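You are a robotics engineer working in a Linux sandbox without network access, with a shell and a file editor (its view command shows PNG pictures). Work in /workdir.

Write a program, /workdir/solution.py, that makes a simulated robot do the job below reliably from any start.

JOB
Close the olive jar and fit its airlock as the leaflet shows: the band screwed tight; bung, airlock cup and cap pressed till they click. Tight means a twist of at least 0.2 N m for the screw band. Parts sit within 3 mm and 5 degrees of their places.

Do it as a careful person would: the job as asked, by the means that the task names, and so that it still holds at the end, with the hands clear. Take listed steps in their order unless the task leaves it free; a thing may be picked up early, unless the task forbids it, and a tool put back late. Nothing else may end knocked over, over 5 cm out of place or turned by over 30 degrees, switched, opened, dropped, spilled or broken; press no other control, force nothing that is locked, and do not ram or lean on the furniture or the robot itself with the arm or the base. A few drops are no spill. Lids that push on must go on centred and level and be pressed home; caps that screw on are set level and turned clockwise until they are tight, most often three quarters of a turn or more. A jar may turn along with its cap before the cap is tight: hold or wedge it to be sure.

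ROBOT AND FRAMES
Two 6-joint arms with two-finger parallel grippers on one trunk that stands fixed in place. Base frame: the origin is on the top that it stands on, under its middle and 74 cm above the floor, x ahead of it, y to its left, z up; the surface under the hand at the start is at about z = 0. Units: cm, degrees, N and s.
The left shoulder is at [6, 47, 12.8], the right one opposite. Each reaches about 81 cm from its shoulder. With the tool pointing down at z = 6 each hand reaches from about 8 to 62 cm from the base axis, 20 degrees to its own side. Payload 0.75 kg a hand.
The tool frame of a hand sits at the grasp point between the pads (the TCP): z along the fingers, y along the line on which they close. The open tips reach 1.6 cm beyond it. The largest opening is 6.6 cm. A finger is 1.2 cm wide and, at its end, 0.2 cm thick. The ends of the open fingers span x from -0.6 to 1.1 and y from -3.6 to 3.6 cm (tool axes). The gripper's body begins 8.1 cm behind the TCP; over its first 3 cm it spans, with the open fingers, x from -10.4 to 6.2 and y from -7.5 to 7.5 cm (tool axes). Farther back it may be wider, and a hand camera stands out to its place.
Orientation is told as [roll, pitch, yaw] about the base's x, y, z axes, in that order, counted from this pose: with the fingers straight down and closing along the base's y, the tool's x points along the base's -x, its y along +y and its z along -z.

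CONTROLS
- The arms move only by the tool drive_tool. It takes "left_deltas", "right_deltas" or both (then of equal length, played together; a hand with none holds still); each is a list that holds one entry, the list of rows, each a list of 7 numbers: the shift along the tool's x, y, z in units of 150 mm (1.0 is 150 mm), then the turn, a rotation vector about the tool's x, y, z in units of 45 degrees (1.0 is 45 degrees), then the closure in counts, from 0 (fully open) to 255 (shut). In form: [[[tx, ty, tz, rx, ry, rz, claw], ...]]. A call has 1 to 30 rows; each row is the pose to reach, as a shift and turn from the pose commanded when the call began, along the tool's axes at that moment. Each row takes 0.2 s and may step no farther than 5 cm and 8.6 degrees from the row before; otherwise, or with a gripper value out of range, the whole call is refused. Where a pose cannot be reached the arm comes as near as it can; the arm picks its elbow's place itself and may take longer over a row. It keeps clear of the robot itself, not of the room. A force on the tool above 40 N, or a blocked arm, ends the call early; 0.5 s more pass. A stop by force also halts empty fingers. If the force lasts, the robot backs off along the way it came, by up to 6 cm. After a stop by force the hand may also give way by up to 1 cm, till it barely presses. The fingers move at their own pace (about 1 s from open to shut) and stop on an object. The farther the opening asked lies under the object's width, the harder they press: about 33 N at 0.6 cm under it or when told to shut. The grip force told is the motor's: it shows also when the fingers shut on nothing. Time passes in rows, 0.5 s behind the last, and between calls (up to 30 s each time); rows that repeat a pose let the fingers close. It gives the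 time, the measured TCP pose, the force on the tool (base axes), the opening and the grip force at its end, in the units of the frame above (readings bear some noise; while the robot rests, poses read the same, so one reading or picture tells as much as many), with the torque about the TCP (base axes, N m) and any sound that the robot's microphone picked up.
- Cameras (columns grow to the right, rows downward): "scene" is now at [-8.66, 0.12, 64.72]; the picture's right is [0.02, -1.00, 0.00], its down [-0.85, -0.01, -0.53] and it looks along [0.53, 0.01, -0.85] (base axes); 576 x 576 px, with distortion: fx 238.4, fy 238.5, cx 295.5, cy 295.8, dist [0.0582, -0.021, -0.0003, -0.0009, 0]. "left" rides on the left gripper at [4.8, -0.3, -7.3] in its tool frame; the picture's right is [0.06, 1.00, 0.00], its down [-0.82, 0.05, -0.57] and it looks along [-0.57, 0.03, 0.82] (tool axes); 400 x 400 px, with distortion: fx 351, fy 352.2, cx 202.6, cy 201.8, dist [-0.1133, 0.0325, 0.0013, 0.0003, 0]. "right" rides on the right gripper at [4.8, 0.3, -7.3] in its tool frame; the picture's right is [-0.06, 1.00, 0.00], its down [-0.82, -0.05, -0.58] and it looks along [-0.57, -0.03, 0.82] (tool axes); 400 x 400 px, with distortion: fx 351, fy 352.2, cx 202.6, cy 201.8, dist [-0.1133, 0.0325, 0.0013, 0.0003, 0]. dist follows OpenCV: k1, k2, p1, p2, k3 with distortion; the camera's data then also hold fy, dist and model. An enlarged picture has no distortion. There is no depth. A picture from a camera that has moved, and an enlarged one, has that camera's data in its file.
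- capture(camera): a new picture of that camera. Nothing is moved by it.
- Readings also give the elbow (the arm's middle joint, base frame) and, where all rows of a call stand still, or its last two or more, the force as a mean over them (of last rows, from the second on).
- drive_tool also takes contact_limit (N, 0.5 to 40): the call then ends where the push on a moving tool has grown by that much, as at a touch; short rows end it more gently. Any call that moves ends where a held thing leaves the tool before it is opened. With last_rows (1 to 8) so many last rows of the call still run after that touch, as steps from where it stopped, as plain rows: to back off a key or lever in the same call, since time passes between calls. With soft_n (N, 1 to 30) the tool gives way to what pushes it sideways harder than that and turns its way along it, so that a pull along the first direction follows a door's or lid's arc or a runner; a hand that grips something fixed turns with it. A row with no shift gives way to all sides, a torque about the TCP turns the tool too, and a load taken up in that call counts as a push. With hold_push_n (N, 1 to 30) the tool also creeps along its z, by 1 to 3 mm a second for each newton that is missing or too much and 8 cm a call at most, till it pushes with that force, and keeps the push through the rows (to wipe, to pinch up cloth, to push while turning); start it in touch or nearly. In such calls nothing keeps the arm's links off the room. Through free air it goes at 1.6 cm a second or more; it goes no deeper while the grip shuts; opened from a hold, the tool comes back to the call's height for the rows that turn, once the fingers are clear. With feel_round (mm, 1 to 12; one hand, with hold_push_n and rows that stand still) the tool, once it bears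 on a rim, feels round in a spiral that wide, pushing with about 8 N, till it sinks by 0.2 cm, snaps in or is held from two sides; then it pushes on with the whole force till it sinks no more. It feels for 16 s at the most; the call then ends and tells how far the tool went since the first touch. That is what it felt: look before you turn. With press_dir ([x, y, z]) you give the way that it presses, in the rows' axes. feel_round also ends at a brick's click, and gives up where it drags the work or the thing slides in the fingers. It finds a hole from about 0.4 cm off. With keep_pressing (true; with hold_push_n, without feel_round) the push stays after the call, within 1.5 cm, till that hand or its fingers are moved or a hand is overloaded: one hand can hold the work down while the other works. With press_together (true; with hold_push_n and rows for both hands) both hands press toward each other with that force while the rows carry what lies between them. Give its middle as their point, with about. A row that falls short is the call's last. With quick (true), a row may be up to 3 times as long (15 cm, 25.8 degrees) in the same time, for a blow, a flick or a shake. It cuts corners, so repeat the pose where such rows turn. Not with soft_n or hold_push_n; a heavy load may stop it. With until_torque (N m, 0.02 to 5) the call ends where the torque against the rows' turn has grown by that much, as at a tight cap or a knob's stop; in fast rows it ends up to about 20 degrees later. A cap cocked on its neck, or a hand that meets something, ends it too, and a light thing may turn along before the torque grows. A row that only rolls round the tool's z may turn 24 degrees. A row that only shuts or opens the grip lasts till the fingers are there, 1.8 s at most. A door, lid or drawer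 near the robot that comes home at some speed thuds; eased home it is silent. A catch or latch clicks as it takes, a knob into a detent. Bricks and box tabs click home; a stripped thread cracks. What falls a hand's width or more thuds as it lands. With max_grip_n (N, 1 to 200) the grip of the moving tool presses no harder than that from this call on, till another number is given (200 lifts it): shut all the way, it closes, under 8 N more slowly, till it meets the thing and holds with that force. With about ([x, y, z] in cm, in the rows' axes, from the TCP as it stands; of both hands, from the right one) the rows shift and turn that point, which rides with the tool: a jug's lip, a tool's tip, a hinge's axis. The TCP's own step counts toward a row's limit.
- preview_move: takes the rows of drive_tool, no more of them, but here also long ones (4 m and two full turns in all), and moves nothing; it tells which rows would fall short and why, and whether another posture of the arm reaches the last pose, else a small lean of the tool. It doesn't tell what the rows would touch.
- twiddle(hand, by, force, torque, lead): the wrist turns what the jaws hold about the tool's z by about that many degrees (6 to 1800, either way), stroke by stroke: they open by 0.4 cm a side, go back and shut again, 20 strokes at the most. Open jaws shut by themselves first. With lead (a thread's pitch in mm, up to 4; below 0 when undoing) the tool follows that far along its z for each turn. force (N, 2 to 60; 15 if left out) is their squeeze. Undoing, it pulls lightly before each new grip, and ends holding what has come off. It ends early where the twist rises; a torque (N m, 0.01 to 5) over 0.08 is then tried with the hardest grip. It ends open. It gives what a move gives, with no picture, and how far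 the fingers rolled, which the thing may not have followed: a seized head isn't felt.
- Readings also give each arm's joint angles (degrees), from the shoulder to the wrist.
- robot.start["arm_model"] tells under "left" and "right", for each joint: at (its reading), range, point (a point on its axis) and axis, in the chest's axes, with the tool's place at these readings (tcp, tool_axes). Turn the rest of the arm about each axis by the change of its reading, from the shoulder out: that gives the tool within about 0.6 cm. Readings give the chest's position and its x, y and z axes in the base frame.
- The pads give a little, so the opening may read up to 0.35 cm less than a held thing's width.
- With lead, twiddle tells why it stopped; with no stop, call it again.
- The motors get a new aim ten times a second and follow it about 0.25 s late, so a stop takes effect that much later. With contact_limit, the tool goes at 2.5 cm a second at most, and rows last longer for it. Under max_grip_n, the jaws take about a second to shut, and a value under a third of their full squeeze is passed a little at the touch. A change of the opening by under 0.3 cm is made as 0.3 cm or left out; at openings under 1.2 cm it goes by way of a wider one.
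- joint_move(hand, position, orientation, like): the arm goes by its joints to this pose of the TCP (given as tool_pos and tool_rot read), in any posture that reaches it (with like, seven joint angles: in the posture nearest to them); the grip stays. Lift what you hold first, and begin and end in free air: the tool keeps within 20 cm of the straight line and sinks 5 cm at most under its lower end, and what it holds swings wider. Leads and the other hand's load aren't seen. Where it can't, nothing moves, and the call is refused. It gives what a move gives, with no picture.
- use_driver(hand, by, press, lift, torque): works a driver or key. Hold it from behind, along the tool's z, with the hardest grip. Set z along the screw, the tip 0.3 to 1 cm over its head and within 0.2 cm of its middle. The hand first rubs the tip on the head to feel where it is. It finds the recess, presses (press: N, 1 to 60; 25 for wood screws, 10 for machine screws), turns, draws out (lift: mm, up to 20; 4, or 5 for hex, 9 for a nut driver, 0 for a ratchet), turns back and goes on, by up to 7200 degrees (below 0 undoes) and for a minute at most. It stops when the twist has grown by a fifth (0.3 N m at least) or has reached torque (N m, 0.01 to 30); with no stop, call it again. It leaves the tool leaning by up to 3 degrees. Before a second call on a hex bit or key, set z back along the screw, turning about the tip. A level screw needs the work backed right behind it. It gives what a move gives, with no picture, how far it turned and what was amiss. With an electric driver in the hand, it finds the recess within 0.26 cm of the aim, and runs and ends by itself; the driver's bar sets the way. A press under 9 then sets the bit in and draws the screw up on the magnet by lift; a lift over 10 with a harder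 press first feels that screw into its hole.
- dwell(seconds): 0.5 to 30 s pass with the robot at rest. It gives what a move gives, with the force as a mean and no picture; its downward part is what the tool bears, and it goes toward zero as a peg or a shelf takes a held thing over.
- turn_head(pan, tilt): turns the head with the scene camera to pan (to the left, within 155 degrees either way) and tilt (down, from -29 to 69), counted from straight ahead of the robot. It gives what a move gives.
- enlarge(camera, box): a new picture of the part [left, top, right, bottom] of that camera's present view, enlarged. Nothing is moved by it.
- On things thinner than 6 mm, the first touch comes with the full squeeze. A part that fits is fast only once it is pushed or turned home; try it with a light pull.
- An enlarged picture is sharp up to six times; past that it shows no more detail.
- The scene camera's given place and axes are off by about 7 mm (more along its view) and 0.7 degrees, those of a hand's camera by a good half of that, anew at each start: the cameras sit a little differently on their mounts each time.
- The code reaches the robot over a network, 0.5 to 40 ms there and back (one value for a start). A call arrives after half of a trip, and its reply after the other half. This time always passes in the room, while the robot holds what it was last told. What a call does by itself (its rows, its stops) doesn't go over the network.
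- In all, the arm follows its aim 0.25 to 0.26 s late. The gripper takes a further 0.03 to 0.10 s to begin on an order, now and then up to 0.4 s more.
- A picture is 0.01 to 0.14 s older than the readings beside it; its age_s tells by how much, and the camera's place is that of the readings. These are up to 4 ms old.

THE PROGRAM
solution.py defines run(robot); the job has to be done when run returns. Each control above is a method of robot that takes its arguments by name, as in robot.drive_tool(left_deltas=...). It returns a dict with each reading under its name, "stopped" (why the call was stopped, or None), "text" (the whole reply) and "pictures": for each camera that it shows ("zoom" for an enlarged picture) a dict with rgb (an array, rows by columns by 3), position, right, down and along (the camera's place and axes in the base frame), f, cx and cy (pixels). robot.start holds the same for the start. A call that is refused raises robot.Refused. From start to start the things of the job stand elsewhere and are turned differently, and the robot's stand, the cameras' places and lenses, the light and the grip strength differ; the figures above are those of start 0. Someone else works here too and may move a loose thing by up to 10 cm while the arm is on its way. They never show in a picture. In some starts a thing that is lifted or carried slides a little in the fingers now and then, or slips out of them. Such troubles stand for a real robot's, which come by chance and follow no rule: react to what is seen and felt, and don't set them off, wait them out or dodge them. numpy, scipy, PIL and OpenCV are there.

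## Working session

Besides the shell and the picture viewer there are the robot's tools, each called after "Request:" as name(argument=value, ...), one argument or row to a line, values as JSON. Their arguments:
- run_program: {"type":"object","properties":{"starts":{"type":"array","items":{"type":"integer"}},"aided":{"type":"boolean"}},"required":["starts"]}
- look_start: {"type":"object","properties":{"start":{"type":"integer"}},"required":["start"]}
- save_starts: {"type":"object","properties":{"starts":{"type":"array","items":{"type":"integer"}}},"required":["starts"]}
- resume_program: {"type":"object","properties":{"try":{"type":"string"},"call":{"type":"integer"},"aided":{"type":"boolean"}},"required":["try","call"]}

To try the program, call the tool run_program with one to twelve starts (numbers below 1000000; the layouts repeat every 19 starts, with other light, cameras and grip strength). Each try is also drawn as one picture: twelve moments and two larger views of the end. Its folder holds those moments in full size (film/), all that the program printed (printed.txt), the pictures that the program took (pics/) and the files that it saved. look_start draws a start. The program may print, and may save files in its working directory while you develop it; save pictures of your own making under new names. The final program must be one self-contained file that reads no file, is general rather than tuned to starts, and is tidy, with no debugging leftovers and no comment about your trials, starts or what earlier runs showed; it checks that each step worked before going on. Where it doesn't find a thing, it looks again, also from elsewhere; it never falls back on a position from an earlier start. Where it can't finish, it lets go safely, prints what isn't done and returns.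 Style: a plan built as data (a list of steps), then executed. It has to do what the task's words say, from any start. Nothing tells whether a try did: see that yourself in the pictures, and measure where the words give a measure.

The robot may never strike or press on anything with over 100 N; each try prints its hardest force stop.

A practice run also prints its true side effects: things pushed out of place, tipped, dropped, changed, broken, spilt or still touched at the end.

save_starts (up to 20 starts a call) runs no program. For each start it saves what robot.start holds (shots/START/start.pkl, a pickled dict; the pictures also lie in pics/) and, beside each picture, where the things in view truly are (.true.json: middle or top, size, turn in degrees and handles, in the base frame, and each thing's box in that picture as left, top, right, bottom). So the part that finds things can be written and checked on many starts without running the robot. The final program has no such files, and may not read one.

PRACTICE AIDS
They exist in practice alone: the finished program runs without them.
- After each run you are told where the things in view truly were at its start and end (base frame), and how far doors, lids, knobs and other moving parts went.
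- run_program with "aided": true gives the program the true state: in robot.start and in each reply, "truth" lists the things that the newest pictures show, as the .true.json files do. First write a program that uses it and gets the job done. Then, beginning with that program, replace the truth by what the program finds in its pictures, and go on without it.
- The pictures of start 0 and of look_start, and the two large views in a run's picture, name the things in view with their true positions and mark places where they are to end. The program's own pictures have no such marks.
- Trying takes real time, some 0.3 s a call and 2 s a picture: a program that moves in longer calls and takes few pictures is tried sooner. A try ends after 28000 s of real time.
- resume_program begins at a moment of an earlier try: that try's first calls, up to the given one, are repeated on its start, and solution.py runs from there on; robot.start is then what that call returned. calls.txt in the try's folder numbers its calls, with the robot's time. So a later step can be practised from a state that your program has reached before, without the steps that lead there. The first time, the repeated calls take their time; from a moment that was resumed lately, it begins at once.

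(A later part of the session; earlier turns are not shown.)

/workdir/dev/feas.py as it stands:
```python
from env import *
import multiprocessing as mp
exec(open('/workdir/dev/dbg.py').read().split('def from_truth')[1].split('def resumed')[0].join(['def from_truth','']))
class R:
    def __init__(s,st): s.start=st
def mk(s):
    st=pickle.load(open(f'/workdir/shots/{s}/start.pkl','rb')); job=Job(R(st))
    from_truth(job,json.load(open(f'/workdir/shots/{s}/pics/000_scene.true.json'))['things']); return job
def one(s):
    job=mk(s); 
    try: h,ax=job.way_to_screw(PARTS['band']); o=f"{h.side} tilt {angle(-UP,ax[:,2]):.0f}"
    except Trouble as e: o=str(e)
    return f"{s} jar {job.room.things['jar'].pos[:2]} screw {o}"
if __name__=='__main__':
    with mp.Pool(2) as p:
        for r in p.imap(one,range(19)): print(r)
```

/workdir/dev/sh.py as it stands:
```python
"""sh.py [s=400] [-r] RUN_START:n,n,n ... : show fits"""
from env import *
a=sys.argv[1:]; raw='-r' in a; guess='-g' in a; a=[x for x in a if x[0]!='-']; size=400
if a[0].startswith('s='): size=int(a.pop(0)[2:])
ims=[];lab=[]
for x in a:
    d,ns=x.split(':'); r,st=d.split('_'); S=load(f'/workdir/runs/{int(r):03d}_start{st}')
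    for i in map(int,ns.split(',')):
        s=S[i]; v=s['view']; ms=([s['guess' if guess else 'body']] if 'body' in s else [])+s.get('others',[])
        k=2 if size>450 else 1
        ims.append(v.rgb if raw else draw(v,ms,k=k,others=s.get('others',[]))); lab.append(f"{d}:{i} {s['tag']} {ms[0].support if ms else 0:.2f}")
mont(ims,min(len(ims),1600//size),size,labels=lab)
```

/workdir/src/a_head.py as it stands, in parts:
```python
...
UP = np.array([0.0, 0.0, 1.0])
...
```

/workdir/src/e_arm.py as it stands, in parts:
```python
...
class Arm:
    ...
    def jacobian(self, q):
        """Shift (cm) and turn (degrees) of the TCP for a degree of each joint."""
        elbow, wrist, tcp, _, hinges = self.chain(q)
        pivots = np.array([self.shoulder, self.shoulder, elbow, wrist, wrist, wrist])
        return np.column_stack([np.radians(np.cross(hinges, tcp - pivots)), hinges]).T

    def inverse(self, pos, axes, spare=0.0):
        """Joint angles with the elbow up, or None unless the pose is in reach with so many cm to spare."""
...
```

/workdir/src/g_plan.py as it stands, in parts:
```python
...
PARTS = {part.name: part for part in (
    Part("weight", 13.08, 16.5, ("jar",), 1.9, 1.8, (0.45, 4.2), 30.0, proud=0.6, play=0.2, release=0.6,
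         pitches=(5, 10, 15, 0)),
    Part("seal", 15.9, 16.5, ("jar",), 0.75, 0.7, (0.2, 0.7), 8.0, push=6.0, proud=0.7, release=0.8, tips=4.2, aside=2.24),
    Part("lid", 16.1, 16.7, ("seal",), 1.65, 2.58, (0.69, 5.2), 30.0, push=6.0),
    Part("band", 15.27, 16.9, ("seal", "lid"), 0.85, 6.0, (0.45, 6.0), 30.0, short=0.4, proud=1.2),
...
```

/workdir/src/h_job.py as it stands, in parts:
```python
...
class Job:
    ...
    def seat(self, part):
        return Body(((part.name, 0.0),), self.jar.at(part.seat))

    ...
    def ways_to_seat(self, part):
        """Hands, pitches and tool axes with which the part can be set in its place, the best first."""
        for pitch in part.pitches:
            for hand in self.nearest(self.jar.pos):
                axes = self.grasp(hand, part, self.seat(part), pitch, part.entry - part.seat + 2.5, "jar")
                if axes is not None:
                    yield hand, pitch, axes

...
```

```bash
cd /workdir; cut -c1-170 runs/023_start7/log.txt | awk '/^\[501 /{f=1} f' | grep -v -E "clear_up|STOP stopped.*force on|SURVEY" | head -64; echo; cut -c1-170 runs/023_start11/log.txt | awk '/\] put bung/{f=1} f' | grep -v -E "clear_up|STOP stopped.*force on" | head -75
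```

```text
[501 992]   fit#207 float moved [ 0.   -0.01  0.02] turn [ 0.07 -0.06 -0.  ] at [ 39.61 -26.93   0.03] sup 0.99 fill 0.97 
[505 998]   fit#208 float moved [0.07 0.01 0.36] turn [ 0.12 -0.37  0.  ] at [ 38.96 -27.26   3.47] sup 0.84 fill 0.96 
[505 998] set_down right float
[510 1008] take left float
[514 1019]   fit#209 float moved [-0.32 -1.16 -0.16] turn [-0.89 -0.7   0.  ] at [ 15.12 -19.98  -0.03] sup 0.98 fill 0.96 
[516 1023]   fit#210 float moved [ 0.32 -0.01  0.08] turn [ 0.16 -0.15 -0.  ] at [ 15.34 -19.84  -0.04] sup 0.95 fill 0.97 
[518 1025]   fit#211 float moved [-0.02  0.03 -0.  ] turn [ 0.05  0.02 -0.  ] at [ 15.3  -19.82  -0.05] sup 0.97 fill 0.97 
[522 1031]   fit#212 float moved [0.01 0.05 0.11] turn [-0.61  0.04  0.01] at [ 15.2  -19.12   1.6 ] sup 1.00 fill 0.97 
[523 1035] align left float
[524 1035]    TRUE float [-6.5  2.6 33.2] tilt 3
[524 1035]   fit#213 float moved [0.   0.   0.02] turn [-0.13  0.18 -0.01] at [31.51  3.08 31.61] sup 1.00 fill 0.83 
[524 1035]   fit#214 bung+cup moved [ 1.65 -0.74 -0.31] turn [-0.18 -0.51  0.  ] at [38.47  0.07 -0.31] sup 0.84 fill 0.98 rel [-6.67  2.91  0.  ]
[527 1041]    TRUE float [ 0.3 -0.5 27.9] tilt 1
[527 1041]   fit#215 float moved [-0.04 -0.02 -0.01] turn [0.04 0.01 0.  ] at [38.21  0.09 26.33] sup 1.00 fill 0.80 
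[527 1041]   fit#216 bung+cup moved [-0.17  0.39  0.49] turn [-0.  0. -0.] at [37.97  0.58  0.1 ] sup 1.00 fill 0.95 rel [ 0.24 -0.49  0.  ]
[529 1044]    TRUE float [ 0.1  0.1 28.1] tilt 1
[529 1044]   fit#217 float moved [ 0.    0.07 -0.01] turn [ 0.06  0.03 -0.  ] at [37.97  0.68 26.45] sup 1.00 fill 0.79 
[529 1044]   fit#218 bung+cup moved [-0.    0.   -0.06] turn [-0.  0. -0.] at [37.97  0.58  0.05] sup 0.93 fill 0.95 rel [0.  0.1 0. ]
[533 1054] bear 3.34 0.0 went [ 0.1  -0.22 -3.68] F [6.4, -10.3, 10.4]
[535 1055]    TRUE float [ 0.2 -0.2 23.6] tilt 1; bung [ 0.1  0.  18.4] tilt 0
[535 1055]   fit#219 float moved [ 0.01 -0.06  0.01] turn [ 0.07 -0.13 -0.  ] at [38.09  0.37 21.99] sup 0.46 fill 0.32 
[535 1055]   fit#220 float moved [ 0.01 -0.05  0.01] turn [ 0.07 -0.13 -0.  ] at [38.09  0.37 21.99] sup 0.46 fill 0.32 
[535 1055] TROUBLE the float is not where it was expected
[539 1063]    TRUE float [-10.4  41.7  29.5] tilt 29
[540 1063]    TRUE weight [ 0.   0.  14.4] tilt 0
[542 1063]    TRUE seal [ 0.   0.  16.3] tilt 0; float [-10.4  41.7  29.4] tilt 29
[542 1063] set_down left float
[548 1088] put float
[548 1088] way_to_relay float
[548 1088] take right float
[552 1101]   fit#224 float moved [0.13 1.07 0.04] turn [ 0.42 -0.08  0.  ] at [ 15.54 -18.93   0.01] sup 0.99 fill 0.90 
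[554 1104]   fit#225 float moved [-0.04  0.03  0.07] turn [-0.03 -0.3  -0.  ] at [ 15.5  -18.98   0.07] sup 0.98 fill 0.97 
[558 1109]   fit#226 float moved [0.1  0.08 0.33] turn [-0.05  0.05 -0.  ] at [ 15.24 -19.52   3.9 ] sup 0.80 fill 0.95 
[558 1109] set_down right float
[563 1118] take left float
[567 1130]   fit#227 float moved [-0.57 -1.1  -0.16] turn [ 0.13  0.39 -0.  ] at [ 15.04 -19.9   -0.12] sup 0.96 fill 0.96 
[569 1133]   fit#228 float moved [0.36 0.06 0.06] turn [ 0.23 -0.01  0.  ] at [ 15.46 -19.86  -0.04] sup 0.97 fill 0.97 
[571 1136]   fit#229 float moved [-0.01  0.   -0.01] turn [-0.02 -0.02  0.  ] at [ 15.45 -19.88  -0.04] sup 0.96 fill 0.97 
[573 1139]   fit#230 float moved [0.02 0.02 0.01] turn [0.02 0.01 0.  ] at [ 15.46 -19.86  -0.04] sup 0.95 fill 0.97 
[577 1144]   fit#231 float moved [-0.1  -0.22  0.65] turn [-0.55  0.11  0.01] at [ 15.34 -19.38   2.14] sup 1.00 fill 0.94 
[578 1149] align left float
[579 1149]    TRUE float [-6.4  2.4 33.5] tilt 2
[579 1149]   fit#232 float moved [-0.01 -0.02 -0.  ] turn [-0.07  0.19 -0.01] at [31.57  2.89 31.87] sup 1.00 fill 0.78 
[579 1149]   fit#233 bung+cup moved [ 1.33 -0.57 -0.03] turn [-0.48 -0.24  0.  ] at [38.04  0.14 -0.03] sup 0.85 fill 0.98 rel [-6.33  2.49  0.  ]
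[582 1155]    TRUE float [ 0.  0. 28.] tilt 1
[582 1155]   fit#234 float moved [ 0.01  0.01 -0.03] turn [ 0.06 -0.01  0.  ] at [37.92  0.52 26.39] sup 1.00 fill 0.76 
[582 1155]   fit#235 bung+cup moved [0.12 0.12 0.12] turn [ 0.01  0.01 -0.  ] at [38.01  0.56  0.03] sup 0.92 fill 0.96 rel [-0.1  -0.04  0.  ]
[584 1158]    TRUE lid [ 0.1  0.  17.2] tilt 0; float [ 0.2 -0.1 28.2] tilt 0
[584 1158]   fit#236 float moved [ 0.02 -0.01  0.02] turn [-0.05  0.03  0.  ] at [38.12  0.46 26.57] sup 0.99 fill 0.76 
[584 1158]   fit#237 bung+cup moved [ 0.01 -0.01  0.01] turn [ 0.01  0.01 -0.  ] at [38.03  0.55  0.04] sup 0.93 fill 0.96 rel [ 0.09 -0.08  0.  ]
[591 1174] bear 3.47 0.0 went [ 0.12 -0.25 -3.29] F [5.9, -7.5, 13.9]
[593 1175]    TRUE float [ 0.3 -0.2 24.1] tilt 1; band [ 0.   0.  16.2] tilt 0 yaw 68.0
[593 1175]   fit#238 float moved [-0.    0.04 -0.  ] turn [ 0.26 -0.19  0.  ] at [38.19  0.33 22.5 ] sup 0.52 fill 0.38 
[593 1175]   fit#239 float moved [ 0.41 -0.46  1.36] turn [18.02 14.81 -0.1 ] at [38.17  0.35 23.99] sup 0.76 fill 0.45 
[593 1175]   fit#240 bung+cup moved [-0.01  0.02  0.04] turn [ 0.    0.01 -0.  ] at [38.01  0.56  0.09] sup 0.90 fill 0.97 rel [ 0.16 -0.22  0.  ]
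[593 1175] GAUGE float [ 0.16 -0.22  3.56] slant 22.9
[594 1178] align left float
[595 1178]    TRUE float [ 0.1 -0.2 26.3] tilt 1; cup [ 0.1  0.  21.4] tilt 0
[595 1178]   fit#241 float moved [ 0.01 -0.06 -0.18] turn [ 0.85  0.46 -0.08] at [38.06  0.34 26.02] sup 0.17 fill 0.43 
[595 1178]   fit#242 float moved [-0.31  0.38 -1.36] turn [-11.56  -7.31   0.72] at [37.95  0.43 24.71] sup 0.80 fill 0.76 
[595 1178]   fit#243 bung+cup moved [-0.02  0.03  0.09] turn [-0.44 -0.08  0.  ] at [38.04  0.41  0.13] sup 0.99 fill 0.94 rel [-0.05 -0.17  0.  ]
[598 1184]    TRUE float [ 0.1  0.1 28.1] tilt 11
[598 1184]   fit#244 float moved [-0.04  0.03 -0.07] turn [-2.26 -3.47  0.02] at [38.13  0.47 26.55] sup 0.98 fill 0.89 
[598 1184]   fit#245 bung+cup moved [-0.12  0.02  0.02] turn [ 0.   -0.01  0.  ] at [37.88  0.65  0.15] sup 0.97 fill 0.97 rel [ 0.24 -0.18  0.  ]

[342 724] put bung
[342 724] take right bung
[344 732]   fit#129 bung moved [-0.72  1.4   0.16] turn [ 0.77  0.45 -0.  ] at [ 53.69 -34.2    0.16] sup 0.95 fill 0.93 
[346 735]   fit#130 bung moved [-0.09  0.14 -0.  ] turn [ 0.01  0.09 -0.  ] at [ 53.67 -34.18   0.15] sup 0.97 fill 0.92 
[348 737]   fit#131 bung moved [-0.02 -0.01  0.01] turn [ 0.01 -0.07  0.  ] at [ 53.66 -34.19   0.15] sup 0.97 fill 0.92 
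[350 740]   fit#132 bung moved [-0.01 -0.02 -0.01] turn [0.02 0.03 0.  ] at [ 53.64 -34.21   0.14] sup 0.97 fill 0.93 
[354 746]   fit#133 bung moved [0.31 0.17 0.18] turn [-0.06 -0.28  0.  ] at [ 53.4  -34.17   3.07] sup 0.78 fill 0.92 
[355 752] align right bung
[356 752]    TRUE bung [ 1.9 -2.9 27. ] tilt 2
[356 752]   fit#134 bung moved [-0.04 -0.02  0.  ] turn [-0.31 -0.82  0.01] at [30.15 -8.65 25.72] sup 0.77 fill 0.88 
[356 752]   fit#135 lid+band moved [0.12 0.15 0.26] turn [-0.15  0.09  0.  ] at [28.25 -5.63  0.16] sup 0.84 fill 0.79 rel [ 1.86 -3.09  0.  ]
[359 757]    TRUE bung [ 0.1  0.1 21.2] tilt 1
[359 757]   fit#136 bung moved [ 0.01 -0.01  0.  ] turn [ 0.12  0.33 -0.  ] at [28.29 -5.55 19.96] sup 0.83 fill 0.88 
[359 757]   fit#137 lid+band moved [-0.22 -0.13  0.01] turn [-0.  0.  0.] at [28.07 -5.69  0.18] sup 0.87 fill 0.86 rel [0.22 0.14 0.  ]
[361 761]    TRUE weight [-0.1  0.  14.4] tilt 0; bung [-0.1  0.  21.3] tilt 1
[361 761]   fit#138 bung moved [-0.04 -0.07  0.12] turn [ 0.66  0.5  -0.  ] at [28.   -5.72 20.24] sup 0.97 fill 0.89 
[361 761]   fit#139 lid+band moved [ 0.01 -0.    0.01] turn [0. 0. 0.] at [28.08 -5.69  0.18] sup 0.87 fill 0.83 rel [-0.08 -0.03  0.  ]
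[364 768] bear 2.00 6.0 went [-0.14  0.01 -2.17] F [-3.0, -1.6, 5.7]
[366 770]    TRUE bung [-0.2 -0.1 19.5] tilt 9
[366 770]   fit#140 bung moved [0.5  0.68 0.  ] turn [ 0.59 -3.2   0.04] at [28.53 -5.1  17.02] sup 0.44 fill 0.88 
[366 770]   fit#141 bung moved [-0.01 -0.11  1.38] turn [-0.22 -9.43  0.11] at [28.16 -5.91 18.42] sup 0.98 fill 0.89 
[366 770]   fit#142 lid+band moved [ 0.01 -0.04  0.01] turn [ 0.   -0.01  0.  ] at [28.09 -5.73  0.19] sup 0.96 fill 0.83 rel [ 0.07 -0.17  0.  ]
[366 770] GAUGE bung [ 0.07 -0.17  1.13] slant 9.4
[367 772] align right bung
[368 772]    TRUE bung [-0.3 -0.1 20.7] tilt 9
[368 772]   fit#143 bung moved [-0.   -0.02  0.01] turn [-0.06 -0.04 -0.01] at [28.07 -5.94 19.63] sup 0.96 fill 0.88 
[368 772]   fit#144 lid+band moved [ 0.01 -0.04  0.01] turn [ 0.06 -0.09  0.  ] at [28.11 -5.72  0.19] sup 0.79 fill 0.82 rel [-0.02 -0.2   0.  ]
[371 778]    TRUE bung [ 0.   0.1 21.4] tilt 1
[371 778]   fit#145 bung moved [-0.02  0.03 -0.01] turn [ 0.06 -0.07 -0.  ] at [28.09 -5.7  20.25] sup 1.00 fill 0.89 
[371 778]   fit#146 lid+band moved [ 0.    0.   -0.03] turn [-0.01  0.    0.  ] at [28.08 -5.74  0.16] sup 0.90 fill 0.85 rel [0.01 0.04 0.  ]
[376 790] bear 1.96 6.0 went [-0.12 -0.06 -0.54] F [-0.5, 1.2, 29.4]
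[378 791]    TRUE seal [-0.1 -0.1 16.3] tilt 0; bung [-0.1 -0.1 19.8] tilt 2
[378 791]   fit#147 bung moved [ 0.01 -0.03  0.01] turn [-0.01  0.07  0.  ] at [27.99 -5.84 18.63] sup 0.98 fill 0.88 
[378 791]   fit#148 lid+band moved [-0.02 -0.01  0.03] turn [-0.01  0.    0.  ] at [28.06 -5.76  0.19] sup 0.90 fill 0.83 rel [-0.07 -0.09  0.  ]
[378 791] GAUGE bung [-0.07 -0.09  1.34] slant 1.2
[379 793] align right bung
[380 793]    TRUE bung [-0.2 -0.1 20.8] tilt 1
[380 793]   fit#149 bung moved [ 0.01  0.02 -0.02] turn [ 0.03 -0.01  0.  ] at [27.95 -5.84 19.71] sup 0.97 fill 0.88 
[380 793]   fit#150 lid+band moved [ 0.   -0.02  0.02] turn [-0.37 -0.    0.  ] at [28.09 -5.87  0.18] sup 0.83 fill 0.80 rel [-0.13 -0.09  0.  ]
[383 799]    TRUE bung [ 0.   0.  21.2] tilt 0
[383 799]   fit#151 bung moved [-0.04  0.02  0.01] turn [-0.03  0.06 -0.  ] at [28.14 -5.78 20.07] sup 0.98 fill 0.88 
[383 799]   fit#152 lid+band moved [-0.01  0.02 -0.02] turn [-0.  0. -0.] at [28.07 -5.71  0.16] sup 0.89 fill 0.82 rel [ 0.07 -0.07  0.  ]
[385 804] bear 1.97 6.0 went [-0.06 -0.04 -0.54] F [1.0, 3.6, 29.6]
[387 806]    TRUE lid [-0.2  0.  17.2] tilt 0; bung [-0.1  0.  19.8] tilt 2
[387 806]   fit#153 bung moved [ 0.   -0.03 -0.  ] turn [-0.04 -0.06 -0.  ] at [28.02 -5.77 18.63] sup 0.98 fill 0.88 
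[387 806]   fit#154 lid+band moved [-0.02 -0.02  0.04] turn [-0.  0.  0.] at [28.06 -5.73  0.19] sup 0.88 fill 0.83 rel [-0.03 -0.04  0.  ]
[387 806] GAUGE bung [-0.03 -0.04  1.34] slant 1.6
[388 808] align right bung
[389 808]    TRUE band [ 0.   0.  16.2] tilt 0 yaw -54.0; bung [-0.1  0.1 21. ] tilt 1
[389 808]   fit#155 bung moved [ 0.02  0.01 -0.  ] turn [-0.01 -0.01 -0.  ] at [28.02 -5.65 19.85] sup 0.98 fill 0.89 
[389 808]   fit#156 lid+band moved [ 0.   -0.01  0.03] turn [-0.14  0.02  0.  ] at [28.07 -5.76  0.18] sup 0.84 fill 0.79 rel [-0.06  0.07  0.  ]
[391 811]    TRUE bung [-0.1  0.  21.7] tilt 1
[391 811]   fit#157 bung moved [ 0.01 -0.   -0.03] turn [ 0.05 -0.04 -0.  ] at [28.02 -5.79 20.53] sup 0.98 fill 0.89 
[391 811]   fit#158 lid+band moved [ 0.01 -0.   -0.04] turn [-0.  0. -0.] at [28.08 -5.71  0.14] sup 0.87 fill 0.81 rel [-0.06 -0.08  0.  ]
[394 819] bear 1.79 6.0 went [-0.03  0.03 -0.37] F [-0.1, 1.9, 25.8]
[396 820]    TRUE weight [-0.1  0.  14.4] tilt 0; bung [-0.1  0.1 19.8] tilt 1
[396 820]   fit#159 bung moved [-0.04 -0.01  0.03] turn [-0.01  0.09  0.  ] at [27.99 -5.67 18.64] sup 0.99 fill 0.89 
[396 820]   fit#160 lid+band moved [-0.03 -0.01  0.03] turn [ 0.  0. -0.] at [28.05 -5.72  0.17] sup 0.90 fill 0.82 rel [-0.06  0.05  0.  ]
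[396 820] GAUGE bung [-0.06  0.05  1.37] slant 1.0
[397 822] TROUBLE the bung does not go into its place
[401 828]    TRUE bung [  0.2 -36.6  32. ] tilt 8
[404 828] SURVEY jar[28.75 -6.94]s0:0.75 cap[ 22.76 -28.72]s0:0.96 float[  7.72 -20.87]s0:0.92 cup[ 49.81 -16.36]s90:0.92 fix 142
[404 828] set_down right bung
[409 853] put bung
[409 853] take right bung
[411 856]   fit#164 bung moved [1.86 0.33 0.54] turn [-0.58  3.5   0.  ] at [ 55.49 -33.85   0.84] sup 0.56 fill 0.88 
[413 858]   fit#165 bung moved [ 0.13  0.25 -0.79] turn [0.72 0.21 0.  ] at [ 56.23 -33.48   0.36] sup 0.40 fill 0.87 
[413 858] TROUBLE the bung is not where it was expected
[421 865] SURVEY jar[28.76 -6.94]s0:0.76 cap[ 22.76 -28.73]s0:0.96 cup[ 49.79 -16.35]s90:0.93 float[  7.72 -20.87]s0:0.93 bung[ 56.8  -34.91]s64:0.91 fix 142
[421 865] put bung
[421 865] way_to_relay bung
[421 865] take right bung
[423 884]   fit#169 bung moved [ 0.13  1.46 -0.56] turn [ 2.93 -0.66 -1.04] at [ 56.47 -34.48   0.12] sup 0.22 fill 0.72 
[423 884] TROUBLE the bung is not where it was expected
[431 891] SURVEY jar[28.75 -6.94]s0:0.74 cap[ 22.76 -28.73]s0:0.96 float[  7.71 -20.87]s0:0.92 cup[ 49.81 -16.35]s90:0.92 bung[ 56.8  -34.91]s64:0.91 fix 142
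```

```bash
cd /workdir/dev; python3 sh.py s=400 23_11:164,165,169,141 23_7:108,109,137,138,219,238,115,178
```

```text
(no output)
```

View /workdir/m1.png

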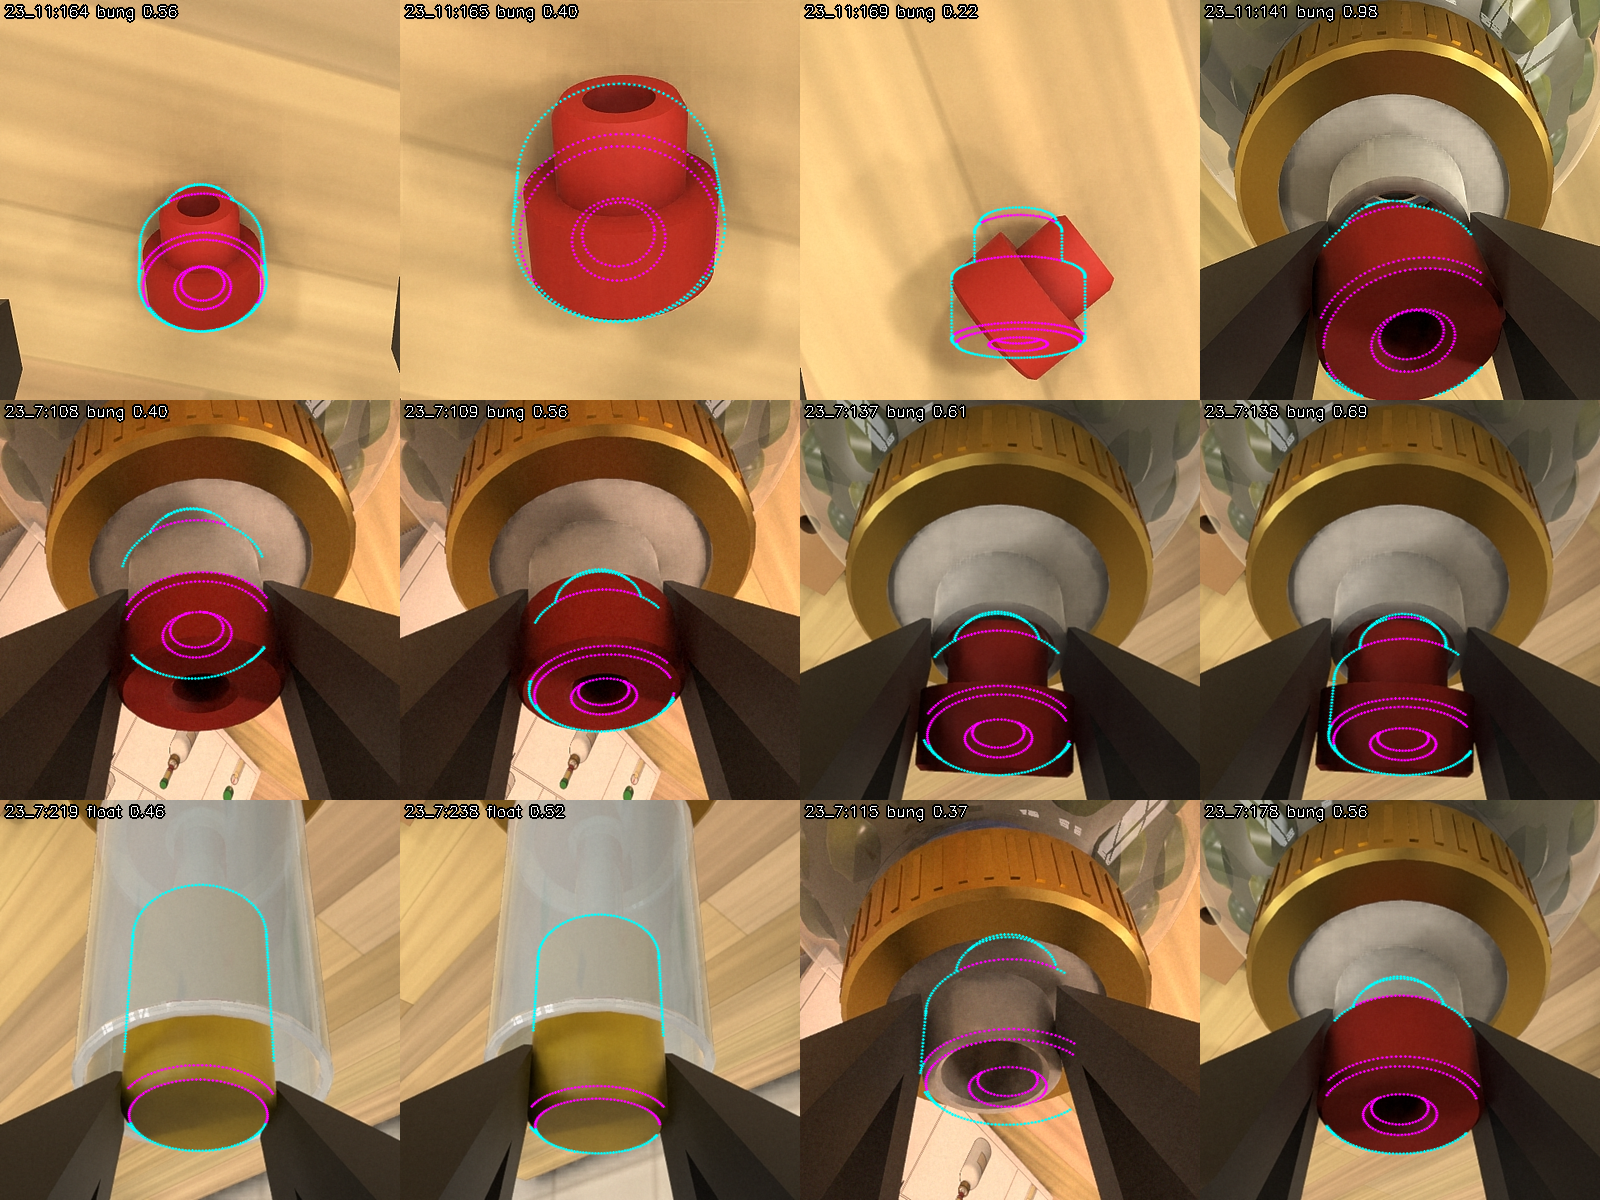

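```bash
cd /workdir/dev; cat > t20.py <<'E'
from feas import *
for s in (0,3,7,11,13,10):
    job=mk(s)
    for n in ('weight','lid','bung','cup','float','cap'):
        part=PARTS[n]
        for h,pitch,ax in islice(job.ways_to_seat(part),1):
            pose=part.pose(job.seat(part),ax,part.entry-part.seat); q=h.inverse(*pose); J=h.jacobian(q)
            r=np.linalg.solve(J,np.r_[-UP,0,0,0])
            print(s,n,h.side,pitch,'q',q.round(),'rate',r,'lever',np.linalg.norm(J[:2],axis=0))
E
OMP_NUM_THREADS=1 python3 t20.py
```

```text
0 weight right 10 q [57. 31. 51. -0. 87.  0.] rate [-0.   -0.38  2.56 -0.   -2.19 -0.  ] lever [0.94 0.12 0.28 0.35 0.34 0.  ]
0 lid right 15 q [57. 26. 60.  0. 78.  0.] rate [-0.   -0.14  2.15  0.   -2.   -0.  ] lever [0.94 0.12 0.31 0.34 0.34 0.  ]
0 bung right 15 q [57. 27. 56.  0. 82. -0.] rate [ 0.   -0.33  2.47  0.   -2.13  0.  ] lever [0.94 0.15 0.27 0.35 0.34 0.  ]
0 cup right 55 q [ 57.   4. 102.  -0.  19.   0.] rate [ 0.    0.51  1.33 -0.   -1.84  0.  ] lever [0.93 0.17 0.34 0.11 0.2  0.  ]
0 float right 25 q [57. 21. 52.  0. 82.  0.] rate [ 0.   -0.81  3.26 -0.   -2.45 -0.  ] lever [0.93 0.28 0.17 0.35 0.32 0.  ]
0 cap right 25 q [57. 20. 59.  0. 76. -0.] rate [-0.   -0.49  2.7   0.   -2.21 -0.  ] lever [0.93 0.24 0.21 0.34 0.32 0.  ]
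3 weight left 5 q [62. 27. 57. -0. 90.  0.] rate [-0.   -0.24  2.32  0.   -2.07 -0.  ] lever [0.88 0.12 0.3  0.35 0.35 0.  ]
3 lid left 15 q [62. 19. 72. -0. 74.  0.] rate [-0.    0.03  1.86 -0.   -1.89  0.  ] lever [0.88 0.12 0.35 0.34 0.34 0.  ]
3 bung left 15 q [62. 19. 69. -0. 78.  0.] rate [-0.   -0.1   2.07 -0.   -1.97  0.  ] lever [0.88 0.15 0.31 0.34 0.34 0.  ]
3 cup left 55 q [ 62.  -2. 109.  -0.  18.   0.] rate [-0.    0.56  1.34 -0.   -1.9   0.  ] lever [0.88 0.17 0.36 0.11 0.2  0.  ]
3 float left 20 q [62. 17. 57. -0. 86.  0.] rate [-0.   -0.73  3.09 -0.   -2.36  0.  ] lever [0.88 0.28 0.18 0.35 0.33 0.  ]
3 cap left 15 q [62. 21. 55. -0. 89.  0.] rate [ 0.   -0.67  3.02 -0.   -2.35  0.  ] lever [0.88 0.25 0.21 0.35 0.34 0.  ]
7 weight left 15 q [51. 30. 54.  0. 81. -0.] rate [-0.   -0.28  2.39  0.   -2.11 -0.  ] lever [0.96 0.12 0.28 0.34 0.34 0.  ]
7 lid left 15 q [51. 30. 54.  0. 81.  0.] rate [-0.   -0.27  2.38  0.   -2.1  -0.  ] lever [0.96 0.12 0.28 0.34 0.34 0.  ]
7 bung left 20 q [51. 26. 59. -0. 75.  0.] rate [-0.   -0.24  2.31  0.   -2.07 -0.  ] lever [0.96 0.15 0.28 0.34 0.33 0.  ]
7 cup left 55 q [51.  7. 98.  0. 20.  0.] rate [-0.    0.49  1.33  0.   -1.82 -0.  ] lever [0.96 0.17 0.34 0.12 0.2  0.  ]
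7 float left 30 q [51. 20. 56.  0. 74.  0.] rate [-0.   -0.65  2.98 -0.   -2.32 -0.  ] lever [0.96 0.28 0.17 0.34 0.3  0.  ]
7 cap left 25 q [51. 23. 54. -0. 78.  0.] rate [-0.   -0.64  2.98 -0.   -2.34  0.  ] lever [0.96 0.24 0.2  0.34 0.32 0.  ]
11 weight right 5 q [62. 17. 73.  0. 85.  0.] rate [-0.    0.01  1.89  0.   -1.9  -0.  ] lever [0.81 0.12 0.35 0.35 0.35 0.  ]
11 lid right 15 q [62. 10. 85. -0. 70.  0.] rate [ 0.    0.16  1.69 -0.   -1.86  0.  ] lever [0.8  0.12 0.38 0.33 0.34 0.  ]
11 bung right 15 q [62. 10. 82. -0. 74.  0.] rate [-0.    0.05  1.85  0.   -1.89 -0.  ] lever [0.8  0.15 0.35 0.33 0.34 0.  ]
11 cup right 55 q [ 62. -10. 118.   0.  17.  -0.] rate [-0.    0.61  1.39  0.   -1.99 -0.  ] lever [0.8  0.17 0.36 0.1  0.2  0.  ]
11 float right 15 q [62. 12. 64. -0. 89.  0.] rate [-0.   -0.59  2.8   0.   -2.21 -0.  ] lever [0.8  0.29 0.21 0.35 0.34 0.  ]
11 cap right 15 q [62. 10. 70. -0. 85.  0.] rate [-0.   -0.36  2.44  0.   -2.08 -0.  ] lever [0.8  0.25 0.25 0.35 0.34 0.  ]
13 weight left 15 q [50. 29. 56.  0. 80. -0.] rate [ 0.   -0.24  2.31 -0.   -2.07 -0.  ] lever [0.96 0.12 0.29 0.34 0.34 0.  ]
13 lid left 15 q [50. 29. 56.  0. 80. -0.] rate [-0.   -0.23  2.3   0.   -2.07 -0.  ] lever [0.96 0.12 0.29 0.34 0.34 0.  ]
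13 bung left 15 q [50. 29. 52.  0. 84. -0.] rate [ 0.   -0.45  2.69 -0.   -2.24 -0.  ] lever [0.96 0.15 0.26 0.35 0.34 0.  ]
13 cup left 55 q [50.  6. 99.  0. 20. -0.] rate [ 0.    0.5   1.33  0.   -1.82 -0.  ] lever [0.95 0.17 0.34 0.12 0.2  0.  ]
13 float left 30 q [50. 19. 58.  0. 74. -0.] rate [-0.   -0.61  2.9   0.   -2.29 -0.  ] lever [0.95 0.28 0.18 0.33 0.3  0.  ]
13 cap left 25 q [50. 22. 55.  0. 78. -0.] rate [-0.   -0.59  2.89  0.   -2.3  -0.  ] lever [0.95 0.24 0.2  0.34 0.32 0.  ]
10 weight right 5 q [72. 13. 79.  0. 83. -0.] rate [-0.    0.07  1.81  0.   -1.88 -0.  ] lever [0.78 0.12 0.37 0.35 0.35 0.  ]
10 lid right 15 q [72.  6. 90.  0. 69.  0.] rate [-0.    0.2   1.66  0.   -1.86 -0.  ] lever [0.77 0.12 0.39 0.33 0.34 0.  ]
10 bung right 15 q [72.  6. 86.  0. 73.  0.] rate [ 0.    0.08  1.8   0.   -1.89 -0.  ] lever [0.77 0.15 0.36 0.33 0.34 0.  ]
10 cup right 55 q [ 72. -13. 121.  -0.  17.  -0.] rate [ 0.    0.62  1.41 -0.   -2.03  0.  ] lever [0.77 0.17 0.36 0.1  0.2  0.  ]
10 float right 15 q [72.  8. 69.  0. 88. -0.] rate [ 0.   -0.5   2.62 -0.   -2.13  0.  ] lever [0.77 0.29 0.22 0.35 0.34 0.  ]
10 cap right 15 q [72.  7. 75.  0. 83. -0.] rate [ 0.   -0.3   2.32 -0.   -2.02  0.  ] lever [0.77 0.25 0.26 0.35 0.34 0.  ]
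```

```bash
cd /workdir; for s in 0 3 7 11 6 10; do grep -h -E "^\[[0-9]+ [0-9]+\] (align|bear)" runs/023_start$s/log.txt | awk '/align/{n=$4" "$5; next} n{print "'$s'",n,$0; n=""}' | cut -c1-110; done | awk '{$4="";$5="";print}' | head -70
```

```text
0 right weight   bear 4.39 0.0 went [-0.03 0.06 -4.41] F [4.0, 5.1, 11.8]
0 left seal   bear 1.08 6.0 went [-0.02 -0.07 -0.69] F [5.9, -7.5, 15.2]
0 right lid   bear 1.43 6.0 went [ 0.04 -0.01 -1.46] F [-0.8, 0.8, 7.3]
0 left band   bear 1.94 0.0 went [-0.01 -0.23 -1. ] F [1.9, -3.0, 13.0]
0 left band   bear 1.87 0.0 went [ 0.03 -0.1 -1.02] F [0.8, -0.2, 14.5]
0 left band   bear 1.92 0.0 went [ 0.04 -0.17 -1.05] F [0.3, -1.0, 14.3]
0 left band   bear 1.99 0.0 went [ 0.05 -0.12 -1.2 ] F [-0.8, 1.9, 8.8]
0 right bung   bear 1.94 6.0 went [-0.05 0.01 -2.52] F [0.1, 1.0, 5.3]
0 right cup   bear 2.52 4.0 went [ 0.03 0.03 -2.21] F [1.0, 0.6, 10.2]
0 right float   bear 3.35 0.0 went [ 0.1 0.28 -3.63] F [5.6, 6.6, 11.8]
0 right float   bear 3.44 0.0 went [ 0.22 0.33 -3.78] F [6.2, 7.8, 10.7]
0 right cap   bear 1.58 4.0 went [ 0.01 0.1 -1.78] F [0.0, 0.9, 4.2]
3 left weight   bear 4.13 0.0 went [-0.01 -0.05 -4.16] F [3.3, -7.9, 12.4]
3 left seal   bear 1.41 6.0 went [ 0.06 -0.04 -1.08] F [5.9, -5.0, 17.6]
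3 left lid   bear 1.69 6.0 went [-0.02 -0.02 -1.78] F [4.6, -7.8, 17.3]
3 left band   bear 1.85 0.0 went [-0.06 -0.14 -1.61] F [2.7, -3.8, 14.2]
3 right bung   bear 2.08 6.0 went [-0.03 0. -3.54] F [0.3, 0.9, -0.6]
7 left weight   bear 4.40 0.0 went [ 0.06 -0.08 -4.35] F [4.7, -6.9, 13.0]
7 left weight   bear 4.52 0.0 went [ 0.18 -0.21 -4.46] F [6.7, -8.6, 13.1]
7 left seal   bear 1.56 6.0 went [ 0.02 -0.09 -1.08] F [-3.0, 4.3, 6.8]
7 left lid   bear 1.43 6.0 went [-0.01 -0.01 -1.47] F [7.7, -8.7, 16.4]
7 left band   bear 2.16 0.0 went [ 0.1 -0.07 -2. ] F [5.3, -6.0, 14.3]
7 right bung   bear 1.85 6.0 went [ 0. -0.09 -2.68] F [2.3, 3.1, 6.8]
7 right bung   bear 2.13 6.0 went [ 0.07 -0.15 -2.35] F [1.5, 4.3, 8.1]
7 left bung   bear 2.12 6.0 went [ 0.05 -0.09 -2.49] F [2.3, -0.8, 3.8]
7 left bung   bear 2.09 6.0 went [-0.11 0.11 -2.55] F [0.8, 1.7, 7.6]
7 left bung   bear 1.94 6.0 went [ 0.05 -0.07 -1.03] F [5.8, -4.8, 21.1]
7 left bung   bear 2.27 6.0 went [ 0. -0.04 -0.01] F [-2.1, 5.5, 39.2]
7 left bung   bear 2.34 6.0 went [ 0.03 0.05 -3.11] F [0.1, 1.5, 1.8]
7 right cup   bear 2.54 4.0 went [-0.04 0.03 -2.34] F [3.2, 3.7, 11.5]
7 left float   bear 3.34 0.0 went [ 0.1 -0.22 -3.68] F [6.4, -10.3, 10.4]
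7 left float   bear 3.47 0.0 went [ 0.12 -0.25 -3.29] F [5.9, -7.5, 13.9]
7 left float   bear 3.41 0.0 went [ 0.09 -0.26 -3.11] F [5.6, -6.6, 13.6]
7 right float   bear 3.50 0.0 went [ 0.16 0.29 -3.85] F [9.5, 12.7, 15.3]
7 left float   bear 2.93 0.0 went [ 0.21 -0.35 -3.47] F [6.9, -9.8, 9.5]
7 left float   bear 3.26 0.0 went [ 0.23 -0.36 -3.9 ] F [6.8, -9.8, 8.9]
7 left float   bear 3.38 0.0 went [ 0.13 -0.28 -3.52] F [4.9, -7.5, 12.6]
7 left float   bear 3.30 0.0 went [ 0.15 -0.25 -3.41] F [6.9, -7.5, 12.8]
7 left float   bear 3.08 0.0 went [ 0.15 -0.16 -3.03] F [5.5, -8.2, 11.9]
11 right weight   bear 4.59 0.0 went [-0.01 0.18 -4.55] F [0.6, 1.2, 7.9]
11 left seal   bear 1.70 6.0 went [ 0.02 -0.08 -1.27] F [-0.1, 2.2, 10.0]
11 left lid   bear 1.56 6.0 went [-0.01 0.01 -1. ] F [2.0, -5.0, 16.6]
11 left lid   bear 1.50 6.0 went [-0.01 -0.02 -1.53] F [0.7, -0.2, 7.2]
11 right band   bear 2.07 0.0 went [-0.04 0.06 -1.18] F [-1.3, -3.1, 16.5]
11 right band   bear 1.98 0.0 went [ 0.05 0.27 -1.34] F [0.9, 2.5, 12.7]
11 left band   bear 2.14 0.0 went [ 0.11 0.01 -1.88] F [3.8, -5.2, 13.3]
11 right bung   bear 2.00 6.0 went [-0.14 0.01 -2.17] F [-3.0, -1.6, 5.7]
11 right bung   bear 1.96 6.0 went [-0.12 -0.06 -0.54] F [-0.5, 1.2, 29.4]
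11 right bung   bear 1.97 6.0 went [-0.06 -0.04 -0.54] F [1.0, 3.6, 29.6]
11 right bung   bear 1.79 6.0 went [-0.03 0.03 -0.37] F [-0.1, 1.9, 25.8]
6 left weight   bear 4.28 0.0 went [-0.01 -0.08 -4.31] F [1.3, -1.8, 9.2]
6 left seal   bear 1.54 6.0 went [ 0.03 -0.1 -1.19] F [2.5, -5.6, 19.7]
10 left weight   bear 4.27 0.0 went [ 0.01 -0.11 -4.26] F [2.1, -8.2, 13.1]
10 left weight   bear 4.21 0.0 went [ 0.02 -0.12 -4.2 ] F [2.8, -7.9, 12.7]
```

```bash
cd /workdir; grep -l -i bung dev/e*.py; grep -h -A14 "take .* bung" runs/01[0-9]*/log.txt runs/020*/log.txt 2>/dev/null | grep -E "take|fit#.* bung" | cut -c1-150 | head -40; grep -n "grip_width\|grasp_force" runs/023_start7/calls.txt | head -3; sed -n 255,262p runs/023_start7/calls.txt | cut -c1-200
```

```text
dev/e2.py
dev/e4.py
dev/e7.py
dev/env.py
[165 343] take right bung
[167 348]   fit#55 bung moved [ 0.36  0.39 -0.03] turn [ 0.27 -0.73  0.  ] at [ 37.87 -32.4   -0.03] sup 0.93 fill 0.92 
[169 351]   fit#56 bung moved [-0.04  0.16  0.04] turn [ 0.39  0.25 -0.  ] at [ 37.69 -32.29  -0.01] sup 0.98 fill 0.93 
[171 353]   fit#57 bung moved [ 0.   -0.01  0.  ] turn [ 0.01  0.04 -0.  ] at [ 37.72 -32.33  -0.01] sup 0.95 fill 0.94 
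[175 358]   fit#58 bung moved [0.13 0.25 0.23] turn [ 0.5  -0.87  0.  ] at [ 37.3  -32.35   3.68] sup 0.89 fill 0.92 
[177 362]   fit#59 bung moved [ 0.01  0.04 -0.02] turn [0.18 0.1  0.01] at [27.2  -9.62 25.27] sup 0.92 fill 0.88 
[179 365]   fit#61 bung moved [-0.03 -0.02 -0.03] turn [-0.14 -0.19 -0.  ] at [26.49 -7.9  20.1 ] sup 0.91 fill 0.87 
[181 368]   fit#63 bung moved [0.02 0.01 0.05] turn [-0.06  0.03  0.  ] at [26.47 -7.63 19.75] sup 0.92 fill 0.88 
255 494.1 s drive_tool
256 494.1 s enlarge
257 496.7 s drive_tool
258 496.7 s enlarge
259 498.5 s drive_tool
260 501.3 s drive_tool
261 502.6 s drive_tool
262 502.6 s enlarge
```

```bash
cd /workdir; grep -h -E "fit#(111|112|113) " runs/023_start3/log.txt | cut -c1-170; cd dev; python3 sh.py s=400 23_3:111,113 23_7:190,192,196,197,198 23_3:52,54,88,91,86
```

```text
[287 560]   fit#111 band+bung moved [-0.4  -0.1   0.29] turn [ 0.14  0.55 -0.  ] at [29.15  3.21  0.6 ] sup 0.71 fill 0.92 rel [-2.64 -8.46  0.  ]
[290 566]   fit#112 cup moved [ 0.    0.   -0.02] turn [-0.1  -0.11 -0.  ] at [28.29  1.64 20.75] sup 0.79 fill 1.00 
[290 566]   fit#113 band+bung moved [ 0.07 -0.16 -0.18] turn [0. 0. 0.] at [29.46  2.98  0.42] sup 0.43 fill 0.96 rel [-1.17 -1.35  0.  ]
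```

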